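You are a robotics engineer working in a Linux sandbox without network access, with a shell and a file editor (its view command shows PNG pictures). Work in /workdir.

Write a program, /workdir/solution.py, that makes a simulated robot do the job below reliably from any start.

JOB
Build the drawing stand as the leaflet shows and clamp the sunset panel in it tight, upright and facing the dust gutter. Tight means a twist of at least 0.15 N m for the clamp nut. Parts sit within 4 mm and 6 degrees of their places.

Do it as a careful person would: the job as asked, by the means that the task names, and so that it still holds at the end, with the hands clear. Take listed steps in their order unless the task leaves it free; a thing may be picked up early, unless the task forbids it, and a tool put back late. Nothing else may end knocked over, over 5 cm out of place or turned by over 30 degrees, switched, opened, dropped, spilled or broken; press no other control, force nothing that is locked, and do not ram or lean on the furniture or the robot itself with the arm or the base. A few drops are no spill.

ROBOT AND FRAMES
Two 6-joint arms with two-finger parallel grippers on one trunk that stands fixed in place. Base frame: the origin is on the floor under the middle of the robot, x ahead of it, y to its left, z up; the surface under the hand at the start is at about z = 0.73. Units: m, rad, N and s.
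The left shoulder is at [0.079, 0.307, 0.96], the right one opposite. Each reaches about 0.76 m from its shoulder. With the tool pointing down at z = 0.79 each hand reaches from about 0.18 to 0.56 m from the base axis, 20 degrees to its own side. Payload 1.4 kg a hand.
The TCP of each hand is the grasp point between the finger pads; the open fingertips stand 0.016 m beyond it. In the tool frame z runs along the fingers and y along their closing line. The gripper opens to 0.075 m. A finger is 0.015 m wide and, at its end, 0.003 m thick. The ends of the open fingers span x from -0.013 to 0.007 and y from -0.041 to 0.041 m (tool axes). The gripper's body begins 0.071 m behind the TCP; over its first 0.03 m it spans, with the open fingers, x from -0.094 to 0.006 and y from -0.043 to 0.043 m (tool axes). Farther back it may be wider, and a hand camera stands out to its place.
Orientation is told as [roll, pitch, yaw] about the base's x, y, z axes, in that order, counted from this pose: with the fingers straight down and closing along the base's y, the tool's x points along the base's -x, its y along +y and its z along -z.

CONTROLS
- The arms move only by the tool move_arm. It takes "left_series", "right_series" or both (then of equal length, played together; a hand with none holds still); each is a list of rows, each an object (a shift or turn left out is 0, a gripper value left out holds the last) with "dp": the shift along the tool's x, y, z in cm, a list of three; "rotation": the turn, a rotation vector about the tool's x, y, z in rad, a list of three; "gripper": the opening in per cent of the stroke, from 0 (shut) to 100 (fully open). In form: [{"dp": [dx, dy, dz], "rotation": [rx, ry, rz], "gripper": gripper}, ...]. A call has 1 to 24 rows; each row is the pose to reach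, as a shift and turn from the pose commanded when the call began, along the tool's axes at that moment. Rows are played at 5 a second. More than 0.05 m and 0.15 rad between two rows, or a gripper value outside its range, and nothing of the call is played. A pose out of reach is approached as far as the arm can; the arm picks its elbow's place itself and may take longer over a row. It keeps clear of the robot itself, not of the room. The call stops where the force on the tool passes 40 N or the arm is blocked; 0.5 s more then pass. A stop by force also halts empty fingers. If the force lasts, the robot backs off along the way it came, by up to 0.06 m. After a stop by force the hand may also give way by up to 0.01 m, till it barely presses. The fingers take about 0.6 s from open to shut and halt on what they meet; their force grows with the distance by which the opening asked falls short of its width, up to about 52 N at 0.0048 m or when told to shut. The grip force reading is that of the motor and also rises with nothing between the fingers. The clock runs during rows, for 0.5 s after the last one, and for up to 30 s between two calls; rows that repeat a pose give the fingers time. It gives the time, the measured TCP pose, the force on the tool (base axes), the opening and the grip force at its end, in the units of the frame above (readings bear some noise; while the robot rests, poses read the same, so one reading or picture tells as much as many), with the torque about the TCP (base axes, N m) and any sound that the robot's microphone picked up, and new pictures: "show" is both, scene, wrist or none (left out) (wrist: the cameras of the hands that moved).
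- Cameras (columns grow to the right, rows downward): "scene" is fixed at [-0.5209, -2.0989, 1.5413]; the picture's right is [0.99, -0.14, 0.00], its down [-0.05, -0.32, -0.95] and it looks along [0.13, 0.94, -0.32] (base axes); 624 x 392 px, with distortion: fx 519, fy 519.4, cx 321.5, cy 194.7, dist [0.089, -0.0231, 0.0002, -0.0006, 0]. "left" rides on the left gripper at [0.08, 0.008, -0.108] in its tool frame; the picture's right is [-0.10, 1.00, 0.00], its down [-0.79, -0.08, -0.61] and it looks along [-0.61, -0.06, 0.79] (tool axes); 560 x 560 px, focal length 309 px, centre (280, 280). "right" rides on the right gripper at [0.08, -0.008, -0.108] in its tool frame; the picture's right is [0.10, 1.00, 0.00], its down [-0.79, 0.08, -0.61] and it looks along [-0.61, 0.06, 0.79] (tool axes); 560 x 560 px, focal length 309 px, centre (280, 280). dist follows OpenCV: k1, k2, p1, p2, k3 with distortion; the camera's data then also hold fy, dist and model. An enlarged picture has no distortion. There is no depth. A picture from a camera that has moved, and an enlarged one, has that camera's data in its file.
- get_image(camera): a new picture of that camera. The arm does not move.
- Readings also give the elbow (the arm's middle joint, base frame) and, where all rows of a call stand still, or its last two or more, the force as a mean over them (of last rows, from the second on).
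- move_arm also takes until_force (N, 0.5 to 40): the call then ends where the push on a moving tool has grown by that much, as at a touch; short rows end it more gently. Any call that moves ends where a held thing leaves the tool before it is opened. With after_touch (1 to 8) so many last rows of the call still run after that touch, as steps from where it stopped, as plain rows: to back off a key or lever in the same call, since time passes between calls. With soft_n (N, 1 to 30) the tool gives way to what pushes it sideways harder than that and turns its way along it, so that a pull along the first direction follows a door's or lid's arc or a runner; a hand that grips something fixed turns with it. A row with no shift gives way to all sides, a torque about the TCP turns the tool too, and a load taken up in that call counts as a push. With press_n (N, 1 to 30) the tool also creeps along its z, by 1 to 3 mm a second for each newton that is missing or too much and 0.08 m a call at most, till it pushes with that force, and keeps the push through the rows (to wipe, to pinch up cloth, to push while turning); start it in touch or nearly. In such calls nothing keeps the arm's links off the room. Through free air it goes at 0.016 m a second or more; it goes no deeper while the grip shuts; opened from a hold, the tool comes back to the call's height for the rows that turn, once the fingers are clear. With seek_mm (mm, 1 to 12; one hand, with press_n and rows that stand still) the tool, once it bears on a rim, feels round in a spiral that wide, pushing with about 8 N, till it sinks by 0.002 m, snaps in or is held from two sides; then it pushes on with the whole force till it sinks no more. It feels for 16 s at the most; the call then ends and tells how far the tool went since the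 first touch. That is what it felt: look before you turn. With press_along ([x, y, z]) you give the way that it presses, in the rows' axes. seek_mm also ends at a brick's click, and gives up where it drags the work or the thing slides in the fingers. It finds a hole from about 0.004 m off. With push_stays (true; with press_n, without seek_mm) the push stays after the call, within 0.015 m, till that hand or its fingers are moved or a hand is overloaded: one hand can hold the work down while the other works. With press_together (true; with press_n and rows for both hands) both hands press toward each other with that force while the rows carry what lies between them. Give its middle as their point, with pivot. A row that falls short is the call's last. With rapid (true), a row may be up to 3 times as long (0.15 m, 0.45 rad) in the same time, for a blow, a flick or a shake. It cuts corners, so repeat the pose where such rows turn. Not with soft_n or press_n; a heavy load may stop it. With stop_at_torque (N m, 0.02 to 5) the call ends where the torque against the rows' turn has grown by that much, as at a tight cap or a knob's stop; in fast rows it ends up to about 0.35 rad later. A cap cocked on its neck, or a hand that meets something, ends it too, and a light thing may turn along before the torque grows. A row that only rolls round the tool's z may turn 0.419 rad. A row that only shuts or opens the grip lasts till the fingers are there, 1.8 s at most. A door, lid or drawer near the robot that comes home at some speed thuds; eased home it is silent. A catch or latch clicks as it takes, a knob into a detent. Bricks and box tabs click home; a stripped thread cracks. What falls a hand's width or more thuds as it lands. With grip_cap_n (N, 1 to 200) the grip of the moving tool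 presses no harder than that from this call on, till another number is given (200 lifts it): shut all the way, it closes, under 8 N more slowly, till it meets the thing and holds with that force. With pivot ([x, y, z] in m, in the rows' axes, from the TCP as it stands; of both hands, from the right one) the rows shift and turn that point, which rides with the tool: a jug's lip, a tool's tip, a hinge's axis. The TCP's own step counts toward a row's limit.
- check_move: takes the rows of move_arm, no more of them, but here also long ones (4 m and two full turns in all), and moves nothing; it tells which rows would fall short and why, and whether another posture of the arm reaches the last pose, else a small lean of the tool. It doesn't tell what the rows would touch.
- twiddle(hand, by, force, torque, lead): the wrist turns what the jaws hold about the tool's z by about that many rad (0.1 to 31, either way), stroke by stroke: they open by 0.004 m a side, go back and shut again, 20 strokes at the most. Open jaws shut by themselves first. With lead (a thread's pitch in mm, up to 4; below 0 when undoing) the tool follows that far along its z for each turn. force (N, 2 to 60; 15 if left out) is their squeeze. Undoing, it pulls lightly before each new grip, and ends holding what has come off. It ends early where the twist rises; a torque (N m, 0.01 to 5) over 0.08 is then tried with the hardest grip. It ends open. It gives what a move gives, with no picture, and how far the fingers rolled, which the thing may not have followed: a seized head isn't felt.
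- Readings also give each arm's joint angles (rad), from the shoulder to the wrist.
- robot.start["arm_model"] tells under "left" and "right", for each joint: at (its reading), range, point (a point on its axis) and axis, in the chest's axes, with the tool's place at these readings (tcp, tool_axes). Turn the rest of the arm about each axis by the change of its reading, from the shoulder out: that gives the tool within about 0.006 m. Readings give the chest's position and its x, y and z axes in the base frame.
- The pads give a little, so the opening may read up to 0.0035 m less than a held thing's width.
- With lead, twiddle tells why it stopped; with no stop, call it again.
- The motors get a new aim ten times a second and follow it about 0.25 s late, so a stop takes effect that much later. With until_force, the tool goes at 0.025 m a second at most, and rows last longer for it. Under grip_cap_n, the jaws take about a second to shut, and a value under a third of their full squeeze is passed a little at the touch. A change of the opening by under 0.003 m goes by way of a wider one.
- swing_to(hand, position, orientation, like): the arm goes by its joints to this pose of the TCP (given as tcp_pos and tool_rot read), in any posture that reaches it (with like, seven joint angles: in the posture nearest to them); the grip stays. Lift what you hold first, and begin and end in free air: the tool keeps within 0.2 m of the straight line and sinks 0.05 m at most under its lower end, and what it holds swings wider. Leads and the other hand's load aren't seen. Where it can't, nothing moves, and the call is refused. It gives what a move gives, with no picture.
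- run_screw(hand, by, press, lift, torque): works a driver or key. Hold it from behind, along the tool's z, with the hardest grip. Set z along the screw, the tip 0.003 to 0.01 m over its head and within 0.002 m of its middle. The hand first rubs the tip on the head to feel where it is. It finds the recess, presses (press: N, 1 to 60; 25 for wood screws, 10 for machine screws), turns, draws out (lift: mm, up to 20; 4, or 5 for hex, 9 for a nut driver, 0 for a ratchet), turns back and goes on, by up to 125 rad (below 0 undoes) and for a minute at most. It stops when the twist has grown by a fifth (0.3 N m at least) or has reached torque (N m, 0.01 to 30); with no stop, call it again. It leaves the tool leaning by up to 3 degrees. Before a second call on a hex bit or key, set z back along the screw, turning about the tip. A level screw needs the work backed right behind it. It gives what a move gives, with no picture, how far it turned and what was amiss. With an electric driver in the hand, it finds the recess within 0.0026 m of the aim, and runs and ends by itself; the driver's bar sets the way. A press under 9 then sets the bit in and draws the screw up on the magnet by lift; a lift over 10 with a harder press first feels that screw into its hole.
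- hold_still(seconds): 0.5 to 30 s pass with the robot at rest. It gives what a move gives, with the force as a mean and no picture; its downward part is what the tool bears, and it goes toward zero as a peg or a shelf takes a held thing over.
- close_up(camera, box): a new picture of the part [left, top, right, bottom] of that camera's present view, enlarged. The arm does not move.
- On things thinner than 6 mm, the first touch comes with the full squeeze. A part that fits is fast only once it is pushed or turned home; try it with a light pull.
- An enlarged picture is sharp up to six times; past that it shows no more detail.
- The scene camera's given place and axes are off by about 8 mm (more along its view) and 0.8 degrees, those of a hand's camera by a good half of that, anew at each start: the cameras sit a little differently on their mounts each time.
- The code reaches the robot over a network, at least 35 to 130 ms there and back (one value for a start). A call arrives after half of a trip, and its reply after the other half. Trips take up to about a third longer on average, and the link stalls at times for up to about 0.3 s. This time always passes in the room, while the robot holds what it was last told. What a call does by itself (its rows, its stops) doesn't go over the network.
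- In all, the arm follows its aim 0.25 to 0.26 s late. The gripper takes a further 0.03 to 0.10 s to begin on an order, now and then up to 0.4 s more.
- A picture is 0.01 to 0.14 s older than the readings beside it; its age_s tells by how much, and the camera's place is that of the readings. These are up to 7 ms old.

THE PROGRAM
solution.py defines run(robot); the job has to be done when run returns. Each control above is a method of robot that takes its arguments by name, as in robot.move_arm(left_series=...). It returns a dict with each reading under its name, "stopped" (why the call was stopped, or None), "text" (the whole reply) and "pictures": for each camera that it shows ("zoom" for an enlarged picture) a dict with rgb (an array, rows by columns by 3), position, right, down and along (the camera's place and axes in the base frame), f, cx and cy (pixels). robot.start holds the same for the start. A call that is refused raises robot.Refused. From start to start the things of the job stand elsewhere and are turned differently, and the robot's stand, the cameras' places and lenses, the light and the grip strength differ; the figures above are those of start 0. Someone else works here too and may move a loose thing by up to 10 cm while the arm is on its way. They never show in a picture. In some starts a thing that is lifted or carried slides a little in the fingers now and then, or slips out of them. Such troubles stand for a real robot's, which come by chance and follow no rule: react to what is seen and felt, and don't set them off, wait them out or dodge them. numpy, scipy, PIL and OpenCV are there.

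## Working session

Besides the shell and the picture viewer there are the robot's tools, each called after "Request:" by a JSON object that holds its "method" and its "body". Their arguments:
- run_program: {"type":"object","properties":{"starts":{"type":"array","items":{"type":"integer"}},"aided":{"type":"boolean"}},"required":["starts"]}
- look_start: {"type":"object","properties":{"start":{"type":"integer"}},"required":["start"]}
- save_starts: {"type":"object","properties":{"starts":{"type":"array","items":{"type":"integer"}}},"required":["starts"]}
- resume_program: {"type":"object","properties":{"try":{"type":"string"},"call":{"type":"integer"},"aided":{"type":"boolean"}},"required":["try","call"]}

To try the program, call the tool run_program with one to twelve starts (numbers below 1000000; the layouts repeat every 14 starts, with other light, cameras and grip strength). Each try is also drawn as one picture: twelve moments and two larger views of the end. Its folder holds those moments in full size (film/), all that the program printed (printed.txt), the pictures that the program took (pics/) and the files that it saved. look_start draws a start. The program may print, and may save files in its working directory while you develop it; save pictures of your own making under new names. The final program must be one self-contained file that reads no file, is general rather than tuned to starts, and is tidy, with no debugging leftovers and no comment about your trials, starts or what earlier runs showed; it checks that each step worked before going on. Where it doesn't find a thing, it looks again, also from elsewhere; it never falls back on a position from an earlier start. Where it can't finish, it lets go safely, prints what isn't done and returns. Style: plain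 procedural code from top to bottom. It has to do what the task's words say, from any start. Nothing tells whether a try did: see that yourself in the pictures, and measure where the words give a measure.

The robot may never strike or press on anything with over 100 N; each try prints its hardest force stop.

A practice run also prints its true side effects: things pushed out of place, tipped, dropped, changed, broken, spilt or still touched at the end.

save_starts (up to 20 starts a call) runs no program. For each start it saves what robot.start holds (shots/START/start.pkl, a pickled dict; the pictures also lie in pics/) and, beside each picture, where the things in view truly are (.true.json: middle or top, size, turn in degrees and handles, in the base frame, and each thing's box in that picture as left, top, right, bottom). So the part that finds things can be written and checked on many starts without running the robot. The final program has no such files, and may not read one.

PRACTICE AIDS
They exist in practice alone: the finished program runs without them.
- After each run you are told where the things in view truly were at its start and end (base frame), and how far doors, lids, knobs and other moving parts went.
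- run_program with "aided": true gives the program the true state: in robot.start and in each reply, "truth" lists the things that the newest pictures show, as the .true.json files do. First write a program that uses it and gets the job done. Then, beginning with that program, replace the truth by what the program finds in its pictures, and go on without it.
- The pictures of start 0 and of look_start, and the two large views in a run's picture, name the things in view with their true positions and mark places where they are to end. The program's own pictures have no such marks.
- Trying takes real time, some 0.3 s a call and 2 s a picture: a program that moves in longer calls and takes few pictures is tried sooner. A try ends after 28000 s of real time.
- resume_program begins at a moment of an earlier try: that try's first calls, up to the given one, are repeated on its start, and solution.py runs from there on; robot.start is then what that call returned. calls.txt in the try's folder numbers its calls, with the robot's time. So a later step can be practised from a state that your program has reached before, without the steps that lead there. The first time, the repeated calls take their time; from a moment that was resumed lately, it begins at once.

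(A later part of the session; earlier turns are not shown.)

```bash
cd /workdir; cat src/p5_motion.py src/p6_look.py
```

```text
# ---------------------------------------------------------------- keeping clear

PLATFORM = np.array([[[-0.2, 0.185], [-0.42, 0.42], [0.83, 0.89]]])
TABLE = np.array([[[-1, 2], [-2, 2], [0, TABLE_Z]]])
# In the drawing board's frame: the leaflet that stands on it, and the other kit with its leaflet beside it.
NEIGHBOURS = np.array([[-340, 100, 278 + 24 * k, 480, 0, 80 + 66 * k] for k in range(4)]
                      + [[-1200, -425, 20, 400, 0, 55], [-1200, -590, 0, 400, 0, 170], [-1200, -430, 260, 480, 0, 280]]
                      ).reshape(-1, 3, 2) * MM
# Balls (x, y, z, radius) that cover the links, by link.
ARM_BALLS = {1: np.array([[0, 0, z, 45] for z in (70, 140, 210, 264)]) * MM,
             2: np.array([[x, 0, min(x, 60), 40] for x in (50, 100, 150, 200, 245)]) * MM,
             3: np.array([[37, 0, 30, 36], [74, 0, 0, 36], [74, 0, 60, 40]]) * MM,
             6: np.array([[-44, 0, z, 33] for z in (-100, -130, -160, -185)]
                         + [[x, y, -76, 17] for x in (-79, -56, -32, -9) for y in (-30, -10, 10, 30)]
                         + [[x, 0, -119, 15] for x in (0, 30, 60)] + [[87, y, -119, 19] for y in (-8, 8)]) * MM}
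FINGER_BALLS = np.array([[x, thick / 2, min(z, 14.5), thick / 2] for z, back, thick in zip(FINGER_Z, FINGER_BACK, FINGER_THICK)
                         for x in np.linspace(back + thick / 2, 7 - thick / 2, 3)]) * MM
ARMS_GAP = 0.015


def finger_balls(width):
    finger = FINGER_BALLS + [0, width / 2, 0, 0]
    return np.r_[finger, finger * [1, -1, 1, 1]]


def thing_balls(thing, radius=0.0):
    """Points all through a thing, as balls."""
    axes = [np.linspace(low, high, int((high - low) / 0.03) + 2) for low, high in thing.shape.bounds]
    return np.array(list(itertools.product(*axes, [radius])))


def moved_balls(T, balls):
    middles = apply(T, balls[:, :3])
    return np.concatenate([middles, np.broadcast_to(balls[:, 3:], middles.shape[:-1] + (1,))], -1)


def arm_balls(hand, angles, width, load=None, slide=0.0):
    frames = chain(hand.root, angles)
    parts = [moved_balls(frames[link], balls) for link, balls in ARM_BALLS.items()]
    parts.append(moved_balls(frames[6], finger_balls(width)))
    if load:
        parts.append(moved_balls(frames[6] @ load.pose, thing_balls(load, slide)))
    return np.concatenate(parts, -2)


def box_distance(points, boxes):
    """How far each point is from the nearest box; below zero inside it."""
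    columns = np.ascontiguousarray(points.reshape(-1, points.shape[-1]).T)
    beyond = abs(columns - boxes.mean(2, keepdims=True)) - np.diff(boxes) / 2
    return (np.sqrt((beyond.clip(0) ** 2).sum(1)) + beyond.max(1).clip(max=0)).min(0).reshape(points.shape[:-1])


def gap_to(balls, solids):
    """The least distance of each set of balls from solids (poses with boxes); beyond 5 cm it is only a bound."""
    least = np.ones(balls.shape[:-2])
    for T, boxes in solids:
        points = np.tensordot(balls[..., :3] - T[:3, 3], T[:3, :3], 1)
        gap = box_distance(points, np.c_[boxes[:, :, 0].min(0), boxes[:, :, 1].max(0)][None]) - balls[..., 3]
        near = gap < 0.05
        if len(boxes) > 1 and near.any():
            gap[near] = box_distance(points[near], boxes) - balls[..., 3][near]
        least = np.minimum(least, gap.min(-1))
    return least


def gap_between(balls, others):
    a, b = balls[..., :3], np.swapaxes(others[..., :3], -1, -2)
    squares = (a * a).sum(-1, keepdims=True) + (b * b).sum(-2, keepdims=True) - 2 * a @ b
    return ((np.sqrt(abs(squares)) - others[..., None, :, 3]).min(-1) - balls[..., 3]).min(-1)


def held_by(w, hand):
    return next((thing for thing in known(w) if thing.carrier is hand), None)


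def solids(w, without=()):
    """All that stands still, but for the things with these names."""
    found = [(np.eye(4), PLATFORM), (np.eye(4), TABLE)]
    found += [(place_of(t), t.shape.boxes) for t in known(w) if not is_hand(t.carrier) and t.name not in without]
    if w.things["board"].pose is not None:
        found.append((place_of(w.things["board"]), NEIGHBOURS))
    return found


def clearance(w, hand, joints, slide=0.0):
    """How far the arm keeps from everything at each row of joint readings, even if what it holds slides by so much."""
    other = other_hand(w, hand)
    balls = arm_balls(hand, true_angles(hand, joints), hand.width, held_by(w, hand), slide)
    others = arm_balls(other, true_angles(other, other.joints), other.width, held_by(w, other))
    return np.minimum(gap_to(balls, solids(w)), gap_between(balls, others) - ARMS_GAP)


JOINT_LEVER = np.array([0.45, 0.45, 0.4, 0.25, 0.2, 0.13])


def apart(postures, others):
    """About how far the arm moves from each of some postures to each of the others."""
    return norm((postures[..., None, :] - others) * JOINT_LEVER, axis=-1)


def in_view(a, b, is_free):
    """Whether the joints can turn evenly from one posture to another."""
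    way = np.linspace(a, b, int(norm((a - b) * JOINT_LEVER) / 0.012) + 4)
    return is_free(way[2::5]).all() and is_free(way).all()


def shortest_route(nodes, tolls, is_free):
    """The cheapest free route from the first of these postures to the second, or None."""
    cost, passed = apart(nodes, nodes) + 0.05 + tolls[:, None] + tolls, set()
    for _ in range(120):
        before = dijkstra(cost, indices=1, return_predecessors=True)[1]
        if before[0] < 0:
            break
        route = [0]
        while route[-1] != 1:
            route.append(before[route[-1]])
        for i, j in zip(route, route[1:]):
            if (i, j) not in passed and not in_view(nodes[i], nodes[j], is_free):
                cost[[i, j]] *= 1.02
                cost[:, [i, j]] *= 1.02
                cost[i, j] = cost[j, i] = 0
                break
            passed.add((i, j))
        else:
            return nodes[route]
    return None


def grown_route(w, hand, nodes, is_free):
    """The same through narrow places: a tree of free steps grows from each end until the two see each other."""
    trees = [[nodes[:1]], [nodes[1:2]]]
    for tree, other in itertools.islice(itertools.cycle((trees, trees[::-1])), 60):
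        tips, targets = (np.array([branch[-1] for branch in branches]) for branches in (tree, other))
        steps = w.random.normal([0, 0, 0.03, 0, 0, 0], np.repeat([0.05, 0.15], 3), (16, 6)) * (w.random.random((16, 6)) < 0.5)
        nearby, room = joints_for(hand, displaced(true_chain(hand, w.random.choice(tips, 16))[6], steps))
        aims = np.r_[nearby[room > 0], w.random.choice(nodes, 5), w.random.choice(targets, 2)]
        nearest, distance = apart(aims, tips).argmin(1), apart(aims, tips).min(1, keepdims=True)
        ways = tips[nearest] + np.linspace(0, (aims - tips[nearest]) * 0.12 / distance.clip(0.12), 11)
        for k, count in enumerate(is_free(ways[1:]).cumprod(0).sum(0)):
            if count > 2:
                tree.append(np.r_[tree[nearest[k]], [ways[count, k]]])
                rest = other[apart(ways[count, k], targets).argmin()][::-1]
                if in_view(ways[count, k], rest[0], is_free):
                    return np.r_[tree[-1], rest][::1 if tree is trees[0] else -1]
    return None


def straightened(route, is_free):
    """A route without the postures that it can do without."""
    kept = [0]
    while kept[-1] < len(route) - 1:
        later = range(len(route) - 1, kept[-1] + 1, -1)
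        kept.append(next((k for k in later if in_view(route[kept[-1]], route[k], is_free)), kept[-1] + 1))
    return route[kept]


def free_route(w, hand, goal, gap):
    """Postures, from the present one to the goal, between which the joints can turn evenly without a touch; or None.

    The arm keeps the given gap near both ends, or what little it has there, and a wide one on the way.
    """
    ends, slide = np.array([hand.joints, goal]), max(gap - 0.007, 0)
    end_gaps = clearance(w, hand, ends, slide) - 0.002

    def is_free(postures):
        from_ends = apart(postures, ends)
        needed = np.minimum(end_gaps + 0.05 * from_ends, gap + 0.1 * (from_ends - 0.15).clip(0))
        return clearance(w, hand, postures, slide) > needed.min(-1).clip(max=0.015)

    tools = true_chain(hand, ends)[6]
    raised = [shift(z=up) @ T @ shift(z=on) for T in tools for up in (0, 0.04, 0.09, 0.15, 0.21) for on in (0.025, 0, -0.06, -0.12)]
    direct = true_chain(hand, np.linspace(*ends, 200))[6]
    aside = displaced(direct, w.random.normal([0, 0, 0.08, 0, 0, 0], np.repeat([0.08, 0.2], 3), (200, 6)))
    spare, room = joints_for(hand, np.r_[raised, aside])
    spare = spare[room > 0.02]
    nodes = np.r_[ends, spare[is_free(spare)]]
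    too_high = (true_chain(hand, nodes)[6][:, 2, 3] - tools[:, 2, 3].max()).clip(0) * bool(held_by(w, hand))
    route = shortest_route(nodes, 1.5 * too_high, is_free)
    if route is None:
        route = grown_route(w, hand, nodes, is_free)
    return None if route is None else straightened(route, is_free)


# ---------------------------------------------------------------- moving

STROKE = 0.075
STIFFNESS = np.array([300, 300, 250, 14, 14, 11])
SHAKE = np.outer([1, -0.85, 0.7, -0.55, 0.4, -0.2, 0], [3, 5, -6, 14, -14, 12]) * 1e-3


def take_reading(w, reading):
    w.reading = reading
    for hand in w.hands:
        note_joints(w, hand, solve_chain(hand.shoulder, read_pose(reading, hand.name))[0])
        hand.width = reading[hand.name + "_grip_width"]


def note_fall(w, thing):
    """A thing has fallen from where it was. It has to be found anew, and may lie on any side."""
    assume(w, thing, None, shift(z=(TABLE_Z + BOARD_Z) / 2 - corners(thing)[:, 2].min()) @ place_of(thing), ROUGHLY)
    thing.trust, thing.fell, thing.sits, thing.faced = -FULL_TRUST, True, False, heading(thing.pose)


def check_holds(w):
    """Shut a grip that has gone slack again, and see whether the fingers still hold their thing."""
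    for hand in w.hands:
        thing = held_by(w, hand)
        if thing and w.reading[hand.name + "_gripper_force"] < 20:
            take_reading(w, w.robot.move_arm(**{hand.name + "_series": [{"gripper": 0}] * 4}))
        if thing and hand.width < 0.0015:
            note_fall(w, thing)
            raise Failed(f"the {thing.name} slipped out of the fingers")


def aimed_joints(hand):
    return solve_chain(hand.shoulder, hand.aim)[0]


def aimed_pose(hand):
    """Where the tool would truly be if nothing held it back."""
    return true_chain(hand, aimed_joints(hand))[6]


def play(w, moves, opening=None, **options):
    """Play rows of joint readings, given as (hand, rows) pairs of equal length. Tells why it stopped, or None."""
    for first in range(0, len(moves[0][1]), 24):
        series, aims = {}, {}
        for hand, rows in moves:
            aims[hand.name] = chain(hand.shoulder, np.array(rows[first:first + 24]))[6]
            grip = {} if opening is None else {"gripper": float(np.clip(100 * opening / STROKE, 0, 100))}
            series[hand.name + "_series"] = [{"dp": (100 * x[:3]).tolist(), "rotation": x[3:].tolist(), **grip}
                                             for x in untwist(inv(hand.aim) @ aims[hand.name])]
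        take_reading(w, w.robot.move_arm(**series, **options))
        for hand, _ in moves:
            hand.aim = read_pose(w.reading, hand.name) if w.reading["stopped"] else aims[hand.name][-1]
        if w.reading["stopped"]:
            break
    check_holds(w)
    return w.reading["stopped"]


def evenly(hand, postures, pace):
    """Rows through these postures, starting at the present aim, with the tool moving `pace` metres a row at most."""
    rows = [aimed_joints(hand)]
    for goal in postures:
        fine = chain(hand.shoulder, np.linspace(rows[-1], goal, 9))[6]
        steps = untwist(inv(fine[:-1]) @ fine[1:])
        longest = 8 * max(norm(steps[:, :3], axis=1).max(), norm(steps[:, 3:], axis=1).max() / 3)
        rows += list(np.linspace(rows[-1], goal, int(longest / pace) + 2)[1:])
    return rows[1:]


def go_through(w, hand, postures, pace, exactly=False, opening=None):
    """Move through free air. To end exactly, a dying shake frees the joints from their friction."""
    rows = evenly(hand, postures, pace)
    stopped = play(w, [(hand, rows + list(rows[-1] + SHAKE if exactly else []))], opening)
    off = untwist(inv(hand.aim) @ read_pose(w.reading, hand.name))
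    if exactly or norm(off[:3]) > 0.004 or norm(off[3:]) > 0.025:
        hand.aim = hand.aim @ twist(off * (0.6 if norm(off[:3]) < 0.002 else 1))
    if stopped or norm(off[:3]) > 0.02 or norm(off[3:]) > 0.1:
        raise Failed(f"the {hand.name} arm did not get there ({stopped or 'it fell short'})")


def travel(w, hand, joints, opening=None):
    """Go to a posture by a way that touches nothing."""
    if norm((joints - hand.joints) * JOINT_LEVER) > 0.003:
        for gap in (0.015, 0.01, 0.005, 0.003):
            route = free_route(w, hand, joints, gap)
            if route is not None:
                break
        else:
            raise Failed(f"the {hand.name} arm has no free way")
        go_through(w, hand, np.repeat(route[1:], 2, 0)[:-1], (gap + 0.005) * (1.5 if held_by(w, hand) else 2.15))
    if opening is not None and abs(opening - hand.width) > 0.002:
        set_grip(w, hand, opening)


def postures_for(hand, poses):
    joints, room = joints_for(hand, np.array(poses))
    if room.min() < -0.02:
        raise Failed(f"a pose is out of the {hand.name} arm's reach")
    return joints


def straight(A, B):
    step = untwist(inv(A) @ B)
    return between(A, B, int(max(norm(step[:3]) / 0.02, norm(step[3:]) / 0.1)) + 1)


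def glide(w, hand, T, pace=0.02, exactly=False, opening=None):
    """Take the tool straight to the pose T."""
    go_through(w, hand, postures_for(hand, straight(tool_pose(hand), T)), pace, exactly, opening)


def settle(w, hand, T, points, tolerance):
    """Correct the tool by its readings until these points (tool frame) are where they would be with it at T."""
    for _ in range(10):
        miss = (apply(tool_pose(hand), points) - apply(T, points)) * [1, 1, 0.6]
        if norm(miss, axis=1).max() < tolerance:
            break
        glide(w, hand, T, 0.008, True)
        tolerance *= 1.08


def press_through(w, hand, rows, **options):
    """Play rows whether or not something holds the tool back. A tremor keeps the joints free."""
    tremor = 0.6 * SHAKE[0] * (-1) ** np.arange(len(rows))[:, None]
    tremor[-1] = 0
    return play(w, [(hand, rows + tremor)], **options)


def bearing(hand, poses, point, push):
    """Rows that hold the tool at these poses while a point of it (tool frame) pushes down on something this hard."""
    rows = postures_for(hand, poses)
    frames = true_chain(hand, rows)
    at = frames[6][:, :3, :3] @ point + frames[6][:, :3, 3]
    torques = [push * np.cross(at - F[:, :3, 3], F[:, :3, axis])[:, 2] for F, axis in zip(frames, JOINT_AXES)]
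    return rows + np.transpose(torques) / STIFFNESS


def relax(w, hand):
    """Stop pressing: aim the tool at where it is."""
    play(w, [(hand, list(hand.joints + 0.6 * SHAKE))])


def set_grip(w, hand, opening, **options):
    play(w, [(hand, [aimed_joints(hand)])], opening, **options)


def park(w, hand):
    travel(w, hand, np.array([0.35 * hand.side, -0.35, 0.2, 1.25, 0, 0]), None if held_by(w, hand) else STROKE)


# ---------------------------------------------------------------- looking

def take_view(w, hand, zoom_on=None):
    """A new picture, enlarged round the given points of the room if they fill only a small part of it."""
    picture = None
    if zoom_on is not None:
        lens = w.robot.start["pictures"][hand.name]
        size, seen = len(lens["rgb"]), apply(inv(camera_pose(hand)), zoom_on)
        uv = lens["f"] * seen[:, :2] / np.maximum(seen[:, 2:], 0.01) + [lens["cx"], lens["cy"]]
        side = int(max(np.ptp(uv, axis=0).max() + 50, 160))
        if side < 0.8 * size:
            left, top = np.clip((uv.min(0) + uv.max(0) - side) / 2, 0, size - side).astype(int).tolist()
            picture = w.robot.close_up(camera=hand.name, box=[left, top, left + side, top + side])["pictures"]["zoom"]
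    picture = picture or w.robot.get_image(camera=hand.name)["pictures"][hand.name]
    note_joints(w, hand, solve_chain(hand.shoulder, picture_pose(picture) @ inv(hand.given_mount))[0])
    return new_view(w, hand, picture)


def loosen(w, thing, scale=1.0):
    """Allow for the thing having slid in the fingers, or having been pushed where it stands."""
    if is_hand(thing.carrier):
        add_doubt(w, thing, scale * np.array([0.006, 0.0015, 0.006, 0.03, 0.15, 0.03]), tool_pose(thing.carrier))
    else:
        add_doubt(w, thing, scale * np.array([0.01, 0.01, 0.002, 0.02, 0.02, 0.08]))


def witness(thing, fit, par=0.42):
    """How much one fit speaks for the thing being there, or against it."""
    return (fit.merit - par) * min(2 * fit.count / len(thing.shape.edges), 1)


def search_wider(w, view, thing, fit, stand_seen):
    """Look for a thing that fits badly farther from where it should be. Gives the better of the two fits.

    A part of the stand has moved with all of it, unless the stand was clearly seen in its place.
    """
    cov, base = w.cov.copy(), w.things["base"]
    if thing is base and stand_seen:
        return fit
    if thing.sits and stand_seen:
        loosen(w, thing, 0.4)
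    else:
        loosen(w, base if thing.sits else thing)
    wider = fit_thing(w, view, thing)
    if wider and wider.share > (0.7 if thing.sits else 0.55) and wider.merit > fit.merit + 0.03:
        return wider
    w.cov = cov
    return fit


def follow_things(w, view, wanted=()):
    """Fit all known things in a view, the surest first. Gives the fits, with `good` set on those learnt from."""
    def sureness(thing):
        points = visible_edges(view, thing.shape, as_seen(w, view.hand, thing)[0], [])[0]
        return len(points) / (1e-6 + w.cov.diagonal()[thing.at:thing.at + 6] @ [1, 1, 1, 0.01, 0.01, 0.01]) ** 0.25

    fits, stand_seen = {}, False
    for thing in sorted(known(w), key=sureness, reverse=True):
        fit = fit_thing(w, view, thing)
        if fit and fit.count >= 25:
            if thing.name in wanted and (fit.share < 0.65 or fit.support < 0.4 or fit.surprise > 25):
                fit = search_wider(w, view, thing, fit, stand_seen)
            fits[thing.name] = fit
            thing.trust = np.clip(thing.trust + witness(thing, fit, 0.22 if thing.kind == "gutter" else 0.36), -FULL_TRUST, FULL_TRUST)
            fit.good = fit.share > 0.55 and fit.support > 0.25 and fit.surprise < (35 if thing.name in wanted else 18)
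            if fit.good:
                learn(w, fit)
                stand_seen |= (thing.sits or thing.kind == "base") and fit.share > 0.75 and fit.count > 60
    return fits


def look(w, hand, thing, *also, zoom_on=None):
    """Take a picture and learn from it, above all about these things. Tells whether it showed the first."""
    fits = follow_things(w, take_view(w, hand, zoom_on), [wanted.name for wanted in (thing, *also)])
    return thing.name in fits and fits[thing.name].good


def corners(thing, T=None):
    return apply(place_of(thing) if T is None else T, np.array(list(itertools.product(*thing.shape.bounds))))


def middle(thing):
    return corners(thing).mean(0)


def doubt_left(w, hand, joints, spot, things):
    """How unsure the things' places near a spot would still be after a picture from this posture."""
    lens, present = w.robot.start["pictures"][hand.name], hand.joints
    view = SimpleNamespace(f=lens["f"], centre=np.array([lens["cx"], lens["cy"]]), size=len(lens["rgb"]))
    hand.joints, variance = joints, 0
    for thing in things:
        T, information = inv(camera_pose(hand)) @ place_of(thing), np.diag(np.repeat([0.003, 0.01], 3) ** -2.0)
        points, along = visible_edges(view, thing.shape, T, sight_blockers(w, hand, thing))
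        if len(points) >= 35:
            J = edge_jacobian(view, T, points, edge_normals(view, T, points, along)[1])
            J = np.sqrt(edge_weights(J, along))[:, None] * J @ adjoint(inv(place_of(thing)) @ frame(spot))
            information += J.T @ J
        variance += inv(information).diagonal()[:3].sum()
    hand.joints = present
    return math.sqrt(variance)


def go_to_see(w, hand, spot, things):
    """Bring a camera to a new place from which it sees the things near a spot well. Tells whether there was one."""
    side, rise, roll, nearness, dip = w.random.uniform([-PI, 0.1, -1.3, 2.2, 0.1], [PI, 1.45, 1.3, 6, 0.5], (6000, 5)).T
    cameras = frame(spot) @ turn(Z, side) @ turn(X, PI / 2 + rise) @ turn(Z, roll) @ shift(z=-1 / nearness)
    tools = cameras @ turn(X, -dip) @ inv(hand.mount)
    elsewhere = norm((cameras - camera_pose(hand))[:, :3, 3], axis=1) > 0.08
    joints = joints_for(hand, tools[elsewhere & (reach(hand, tools)[2] > 0.08)])[0]
    joints = joints[clearance(w, hand, joints) > 0.03][:70]
    for posture in sorted(joints, key=lambda posture: doubt_left(w, hand, posture, spot, things))[:3]:
        try:
            travel(w, hand, posture)
            return True
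        except Failed:
            continue
    return False


def look_from_afar(w, hand, thing):
    """Go and look at a thing with a free hand, and withdraw again. Tells whether it was there."""
    seen = go_to_see(w, hand, middle(thing), [thing]) and look(w, hand, thing)
    park(w, hand)
    return seen
```

```bash
cd /workdir; cat src/p6z_find.py
```

```text
# ---------------------------------------------------------------- finding things

WORK_AREA = np.array([[0.17, 0.8], [-0.7, 0.62]])
# The near half of the drawing board lies wholly in the work area, and well back from the table's edge.
BOARD_AREA = WORK_AREA + [[0.08, -0.22], [0.37, -0.33]]
# Colour bands: from and to which share of a thing's height, and there the least and the most of its tints
# over those of the surroundings. The panel shows blue sea below and purple sky above.
WOOD = [(0.14, 0.86, (0.3, 0.1), (2.5, 1.3))]
COLOURS = {"gutter": [(0.14, 0.86, (-0.8, -0.8), (0.05, -0.04))], "nut": [(0.14, 0.86, (0.3, 0.45), (5, 5))],
           "board": [(0.14, 0.86, (-0.5, -0.5), (0.5, 0.5))],
           "panel": [(0.3, 0.38, (-2, -2), (-0.1, 0)), (0.8, 0.95, (-0.25, -0.7), (0.45, -0.02))]}
# Things that are set out with their front towards the worker, and keep their heading in a fall: the least cosine of their turn.
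FACING = {"board": 0.9, "panel": 0.0}
# Wood shows its edges best, and a thing that is known no longer misleads the search for the next.
SEARCH_ORDER = ("base", "board", "ledge", "post 1", "post 2", "rail", "block", "panel", "clamp", "gutter", "nut")
# Postures of the left arm that show the table; the right arm takes their mirror images.
SURVEY = np.array([[-0.7, -0.15, -0.05, 1.42, 0, -0.5], [-0.3, 0.35, -0.15, 1.25, -0.15, 1.3],
                   [-0.35, 0.28, 0.08, 0.7, -0.7, 0.7], [-0.55, 0.4, -0.7, 1.42, 0.15, -0.4],
                   [0.2, 0.35, -0.65, 1.42, 0, 0.1], [0.3, -0.2, 0.15, 1.42, 0, 0]])
# Turns that change a thing's looks only a little.
LOOKALIKES = {"clamp": (PI / 2, PI, -PI / 2), "ledge": (PI,)}


def tipped(thing, angle):
    """A thing's poses on level ground when it is tipped by this angle from how it rests; a long one only rolls."""
    resting = RESTING.get(thing.kind, np.eye(4))
    if angle == 0:
        return resting[None]
    poses = np.array([turn(axis, way * angle) @ resting for axis in (X, Y) for way in (1, -1)])
    heights = corners(thing, poses)[..., 2]
    return (shift(z=-heights.min(1)) @ poses)[np.ptp(heights, axis=1) < 0.07]


def lean_of(thing, T):
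    """How far a thing at T is tipped from how it rests."""
    up = RESTING.get(thing.kind, np.eye(4))[2, :3]
    return math.acos(np.clip(((T @ SYMMETRIES[thing.kind])[:, 2, :3] @ up).max(), -1, 1))


def has_tumbled(thing):
    return thing.kind != "panel" and lean_of(thing, place_of(thing)) > 0.95 and np.ptp(corners(thing)[:, 2]) < 0.07


def has_toppled(thing):
    return thing.kind == "panel" and thing.carrier is None and lean_of(thing, thing.pose) > 0.15


def rested(w, thing, poses):
    """Poses on the table, raised where they lie on the drawing board and tilted where they lie across its edge."""
    board = w.things["board"]
    if board.pose is None:
        return poses if thing is board else shift(z=0.008) @ poses
    local = inv(board.pose) @ poses
    outward = np.array([[0, -1, 0], [1, 0, 0], [-1, 0, 0]])
    beyond = corners(thing, local) @ outward.T - [0, 0.37, 0.37]
    side = beyond.mean(1).argmax(1)
    beyond = beyond[np.arange(len(poses)), :, side]
    near, far, step = beyond.min(1), beyond.max(1), BOARD_Z - TABLE_Z
    angle = np.where((near < 0) & (near + far > 0), np.arctan2(step, far), 0)
    edge = frame(outward[side] * [0.37, 0, 0])
    tilt = twist(np.c_[0 * local[:, :3, 3], angle[:, None] * np.cross([0, 0, 1], outward[side])])
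    return board.pose @ shift(z=step * (near < 0)) @ edge @ tilt @ inv(edge) @ local


def slots(w):
    """The two poses in which the panel can stand in its block."""
    return w.things["block"].pose @ SYMMETRIES["block"] @ RESTING["panel"]


def plain_edges(form, lying):
    """The edge samples of a shape in a resting pose that can be seen from most sides."""
    eyes = inv(turn(Z, np.arange(8) * PI / 4 + 0.3) @ shift(0.4, 0, 0.5)) @ lying
    hidden = [hidden_by(apply(T, form.edges[:, :3]), T, form.boxes, -0.0001) for T in eyes]
    return form.edges[(np.mean(hidden, 0) < 0.3) & (form.edges[:, 6] == 0)]


def pose_distance(thing, A, B):
    """About how far the ends of a thing lie apart in two poses, minding that it may be symmetric."""
    lever = np.r_[np.ptp(thing.shape.bounds, axis=1) / 2, 1]
    return np.min([norm((A - B @ same) * lever, axis=(-1, -2)) for same in SYMMETRIES[thing.kind]], 0)


def mark_open_ground(w, view, level):
    """Note the pixels of a view that show the work area and nothing known above a level, and the edge pixels among them."""
    camera, board = camera_pose(view.hand), w.things["board"]
    blockers = sight_blockers(w, view.hand, board) + ([] if board.pose is None else [(inv(camera) @ board.pose, NEIGHBOURS)])
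    grid = np.stack(np.meshgrid(*[np.arange(3.5, view.size, 8)] * 2), -1)
    spots = on_level(view, camera, grid.reshape(-1, 2), level)
    free = in_sight(view, apply(inv(camera), spots), blockers) & (box_distance(spots[:, :2], WORK_AREA[None]) < 0.15)
    view.free = cv2.resize(free.reshape(grid.shape[:2]).astype(np.uint8), (view.size, view.size)) > 0
    view.free_edges = view.edge_pixels[view.free[pixel_of(view, view.edge_pixels[:, 0])]]


def on_level(view, camera, uv, height):
    """Where the rays through picture points come down to this height."""
    rays = np.insert((uv - view.centre) / view.f, 2, 1, -1) @ camera[:3, :3].T
    return camera[:3, 3] + rays * (camera[2, 3] - height) / np.maximum(-rays[..., 2:], 0.01)


def edge_support(view, camera, edges, poses, blur):
    """How well edge samples, at each of these poses in the room, lie on edges that run their way and not across it."""
    uv, normals = edge_normals(view, inv(camera) @ poses, edges[:, :3], edges[:, 3:6])
    pixels, sector = pixel_of(view, uv), sector_of(normals)
    seen = (abs(uv - view.size / 2) < view.size / 2 - 2).all(-1) & view.free[pixels]
    along, across = (1 / (1 + (view.distance[(k % DIRECTIONS, *pixels)] / (4 * blur)) ** 2) for k in (sector, sector + DIRECTIONS // 2))
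    return ((along - 0.35 * across) * seen).sum(-1) / (seen.sum(-1) + 0.25 * len(edges))


def possible(w, thing, places):
    """Which of these places on the table can be the thing's. The nuts beside the other kit belong to that."""
    area = BOARD_AREA if thing.kind == "board" else WORK_AREA
    allowed = box_distance(places[:, :2, 3], area[None]) < 0
    allowed &= (turn(Z, -thing.faced) @ places)[:, 0, 0] > FACING.get(thing.kind, -2)
    if thing.kind == "nut" and is_known(w.things["board"]):
        allowed &= apply(inv(w.things["board"].pose), places[:, :3, 3])[:, 0] > -0.3
    return allowed


def guesses(w, view, thing, lying, count):
    """Likely resting poses of a thing in one view, with their support.

    Edge samples of the thing are laid on edge pixels at random, and the best of these poses are improved.
    """
    camera, edges = camera_pose(view.hand), plain_edges(thing.shape, lying)
    points, along = apply(lying, edges[:, :3]), edges[:, 3:6] @ lying[:3, :3].T
    sample = w.random.choice(np.flatnonzero(abs(along[:, 2]) < 0.3), count)
    heights = points[sample, 2, None, None] + (TABLE_Z if thing.kind == "board" else BOARD_Z - 0.003)
    spots = on_level(view, camera, w.random.choice(view.free_edges, count), heights)
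    way = spots[:, 1] - spots[:, 0]
    yaw = np.arctan2(way[:, 1], way[:, 0]) - np.arctan2(along[sample, 1], along[sample, 0]) + PI * w.random.integers(2, size=count)
    places = shift(*spots[:, 0, :2].T, TABLE_Z) @ turn(Z, yaw) @ shift(*-points[sample, :2].T)
    places = places[possible(w, thing, places)]
    size = norm(np.ptp(thing.shape.bounds, axis=1))
    for blur, keep, samples in ((4, 30, 36), (3, 14, 50), (2, 6, 70), (1.5, 3, 100)):
        if len(places) == 0:
            return []
        poses = rested(w, thing, places @ lying)
        support = edge_support(view, camera, w.random.permutation(edges)[:samples], poses, blur)
        ranked, best = np.argsort(-support)[:400], []
        while len(ranked) and len(best) < keep:
            best.append(ranked[0])
            ranked = ranked[pose_distance(thing, poses[ranked], poses[ranked[0]]) > 0.012]
        x, y, swing = w.random.normal(size=(3, 40, len(best))) * np.linspace(0, 1.5 * blur * MM, 40)[:, None]
        places = (places[best] @ shift(x, y) @ turn(Z, 2 * swing / size)).reshape(-1, 4, 4)
    return list(zip(support[best], poses[best]))


def colour_fits(w, view, thing, T):
    """Whether a thing at T has the right colours in a view."""
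    blockers, bounds, verdicts = sight_blockers(w, view.hand, thing), thing.shape.bounds, []
    bare_back = thing.kind == "panel" and thing.fell and (inv(T) @ camera_pose(view.hand))[1, 3] > 0
    for bottom, top, low, high in WOOD if bare_back else COLOURS.get(thing.kind, WOOD):
        inside = bounds[:, 0] + w.random.uniform([0.14, 0.14, bottom], [0.86, 0.86, top], (80, 3)) * np.ptp(bounds, axis=1)
        points = apply(inv(camera_pose(view.hand)) @ T, inside)
        points = points[in_sight(view, points, blockers)]
        if len(points) >= 8:
            colours = tints(view.picture["rgb"][pixel_of(view, project(view, points))]) - view.tint
            verdicts.append(((colours > low) & (colours < high)).all(1).mean() > 0.4)
    return any(verdicts) and all(verdicts)


def overlap(w, thing, T):
    """Which share of a thing at T would lie inside the other parts. All of it counts if it reaches deep into the table."""
    points = apply(T, w.random.uniform(*thing.shape.bounds.T, (400, 3)))
    points = points[box_distance(apply(inv(T), points), thing.shape.boxes) < 0.001]
    parts = solids(w, [thing.name, "board", "panel", "block"])[2:]
    inside = sum((box_distance(apply(inv(place), points), boxes) < 0).mean() for place, boxes in parts)
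    return min(inside + (corners(thing, T)[:, 2].min() < TABLE_Z - 0.016), 1)


def explained(fit):
    """How many edge samples a fit matches beyond chance. That tells apart the poses which have the same outline."""
    return (fit.merit - 0.27) * fit.count


def lookalikes(thing, T):
    """The poses, turned about the middle of its body, in which a thing looks much as it does at T."""
    turns = [turn(Z, angle) for angle in LOOKALIKES.get(thing.kind, ())]
    if thing.fell and thing.kind != "panel":
        turns += [*turn(X, [PI / 2, PI, -PI / 2]), *turn(Y, PI) @ turn(X, [0, PI / 2, -PI / 2])]
    centre = shift(z=min(thing.shape.bounds[2].mean(), 0.011))
    poses = [T @ centre @ turned @ inv(centre) for turned in turns]
    return [shift(z=corners(thing, T)[:, 2].min() - corners(thing, pose)[:, 2].min()) @ pose for pose in poses]


def evidence(w, thing, views):
    """Follow a guess through the views, the first being the one that it came from.

    Tells how well they bear it out, and how much of them it explains.
    """
    totals, coloured = np.zeros(2), []
    for view in views:
        recall(w, view.postures)
        fit = fit_thing(w, view, thing)
        if fit and fit.count >= 25:
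            totals += (fit.merit - 0.42) * min(fit.count / 80, 1) if thing.fell else witness(thing, fit), explained(fit)
            if fit.share > 0.55 and fit.support > 0.25 and fit.surprise < 30:
                learn(w, fit)
                coloured.append(colour_fits(w, view, thing, place_of(thing)))
        if totals[0] <= 0 or not coloured:
            return 0, 0
    if thing.kind != "board":
        totals *= np.interp(overlap(w, thing, place_of(thing)), (0.1, 0.5), (1, 0.2))
    return totals * min(2 * np.mean(coloured), 1)


def fallen_poses(w, thing):
    """How else a thing may lie after a fall: on another side or on top of something. The panel may lean either way."""
    if thing.kind != "panel":
        return [shift(z=w.random.uniform(0.01, 0.03)) @ tipped(thing, 0)[0], *tipped(thing, PI / 2), tipped(thing, PI)[0]]
    leans = np.r_[PI / 2, w.random.uniform([1.3, 1, 0.6, 0.2], [1.5, 1.3, 1, 0.6]), w.random.uniform(0, 1.8)]
    heights = np.r_[[0.003] * 5, w.random.uniform(0.02, 0.045)]
    return [*shift(z=heights) @ turn(X, leans), *shift(z=heights) @ turn(X, -leans)]


def likely_poses(w, view, thing):
    """Guesses at a thing in one view. One that has fallen may have tumbled, also onto the base or into its seat."""
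    lyings, likely = list(tipped(thing, 0)), []
    if thing.fell:
        lyings += fallen_poses(w, thing)
        likely += [(0.5, place_of(parent_of(w, thing)) @ JOINTS[thing.name].seat)]
    mark_open_ground(w, view, BOARD_Z + 0.025 * thing.fell)
    for lying in lyings if len(view.free_edges) else []:
        likely += guesses(w, view, thing, lying, 3000)
    if thing.kind == "panel" and is_known(w.things["block"]):
        slotted = slots(w) @ turn(X, w.random.uniform(-0.06, 0.06))
        likely += [(0.9, T) for T in slotted[possible(w, thing, slotted)]]
    return [(support, T, view) for support, T in likely if colour_fits(w, view, thing, T)]


def find(w, thing, views, least):
    """Search the views for a thing that rests on the table or the board. Gives the weight of the evidence.

    If no place has more for it than `least`, all stays as it was.
    """
    unchanged = snapshot(w)
    thing.pose, thing.carrier, found, tried = None, None, [], []
    before, postures = snapshot(w), [hand.joints for hand in w.hands]
    for view in views:
        recall(w, view.postures)
        found += likely_poses(w, view, thing)
    doubt, tilt = 0.008 if known(w) else 0.04, 0.001 if thing.kind in ("board", "block") else 0.06
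    if thing.fell:
        found, tilt = [guess for guess in found if overlap(w, thing, guess[1]) < 0.6], 0.15

    def try_out(T, view, tilt):
        roll_back(w, before)
        assume(w, thing, None, T, [doubt, doubt, 0.05 * tilt + 0.0003, tilt, tilt, 0.06])
        weight, detail = evidence(w, thing, sorted(views, key=lambda v: (v is not view, v.hand is not view.hand)))
        return SimpleNamespace(weight=weight, detail=detail, state=snapshot(w), guess=T, view=view, pose=thing.pose)

    for _, T, view in sorted(found, key=lambda guess: -guess[0]):
        if len(tried) < 10 + 20 * thing.fell and sum(pose_distance(thing, T, trial.guess) < 0.015 for trial in tried) < 2:
            tried.append(try_out(T, view, tilt))
    alike = sorted(tried, key=lambda trial: -trial.weight)[:1]
    alike += [try_out(T, trial.view, 0.06) for trial in alike for T in lookalikes(thing, trial.pose)]
    weight = max((trial.weight for trial in alike), default=0)
    roll_back(w, max(alike, key=lambda trial: trial.detail).state if weight > least else unchanged)
    recall(w, postures)
    return weight if weight > least else None


def lies_otherwise(w, hand, thing):
    """Whether a close look from above shows another side of a thing on top than was thought.

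    The first round settles the thing's outline, and the second one compares the poses that share it.
    """
    view, before, T, lean = take_view(w, hand), snapshot(w), thing.pose, lean_of(thing, thing.pose)
    for doubt in (ROUGHLY, 0.05 * ROUGHLY):
        trials = [(0, T)]
        for guess in [T] + lookalikes(thing, T):
            assume(w, thing, None, guess, doubt)
            fit, odds = fit_thing(w, view, thing), 1.15 if abs(lean_of(thing, guess) - lean) < 1 else 1
            if fit and fit.merit > 0.5:
                trials.append((odds * explained(fit) * fit.merit, guess @ twist(fit.change)))
        T = max(trials, key=lambda trial: trial[0])[1]
    roll_back(w, before)
    if abs(lean_of(thing, T) - lean) < 1:
        return False
    assume(w, thing, None, T, ROUGHLY)
    follow_things(w, view, [thing.name])
    return True


def look_around(w, spread):
    """Pictures of the whole work area from above all that stands on it, each with the fits of the known things."""
    for hand in w.hands:
        park(w, other_hand(w, hand))
        for posture in [] if held_by(w, hand) else SURVEY * [hand.side, 1, 1, 1, hand.side, hand.side]:
            options = posture + w.random.normal(size=(40, 6)) * np.linspace(spread, 0.35, 40)[:, None]
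            options = np.clip(options, JOINT_LOW + 0.11, JOINT_HIGH - 0.11)
            balls = arm_balls(hand, true_angles(hand, options), STROKE)
            above = ((balls[..., 2] - balls[..., 3] > 0.94) & (balls[..., 0] < 0.55)).all(1)
            in_reach = reach(hand, true_chain(hand, options)[6])[2] > 0
            for joints in options[above & in_reach & (clearance(w, hand, options) > 0.02)][:1]:
                travel(w, hand, joints, STROKE)
                view = take_view(w, hand)
                if not hand.sees_fingers:
                    hand.sees_fingers = follow_fingers(w, view)
                fits = follow_things(w, view)
                view.weights = {name: min(witness(w.things[name], fit), fit.good) for name, fit in fits.items()}
                yield view


def survey(w):
    """Look round, from new places each time, until every loose thing has been seen where it is."""
    unsure = [w.things[name] for name in SEARCH_ORDER if w.things[name].carrier is None]
    for spread in (0.05 * bool(known(w)), 0.2, 0.2, 0.3):
        views = list(look_around(w, spread))
        weights = {t.name: sum(view.weights.get(t.name, 0) for view in views) for t in unsure}
        for thing in unsure + unsure:
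            if weights[thing.name] < 0.8:
                weights[thing.name] = find(w, thing, views, max(weights[thing.name] + 0.1, 0.3)) or weights[thing.name]
        unsure = [thing for thing in unsure if weights[thing.name] < 0.3 or thing.trust < 0]
        if not unsure:
            return
    missing = [thing.name for thing in unsure if thing.trust <= 0]
    if missing:
        raise Failed("cannot find the " + " and the ".join(missing))
```

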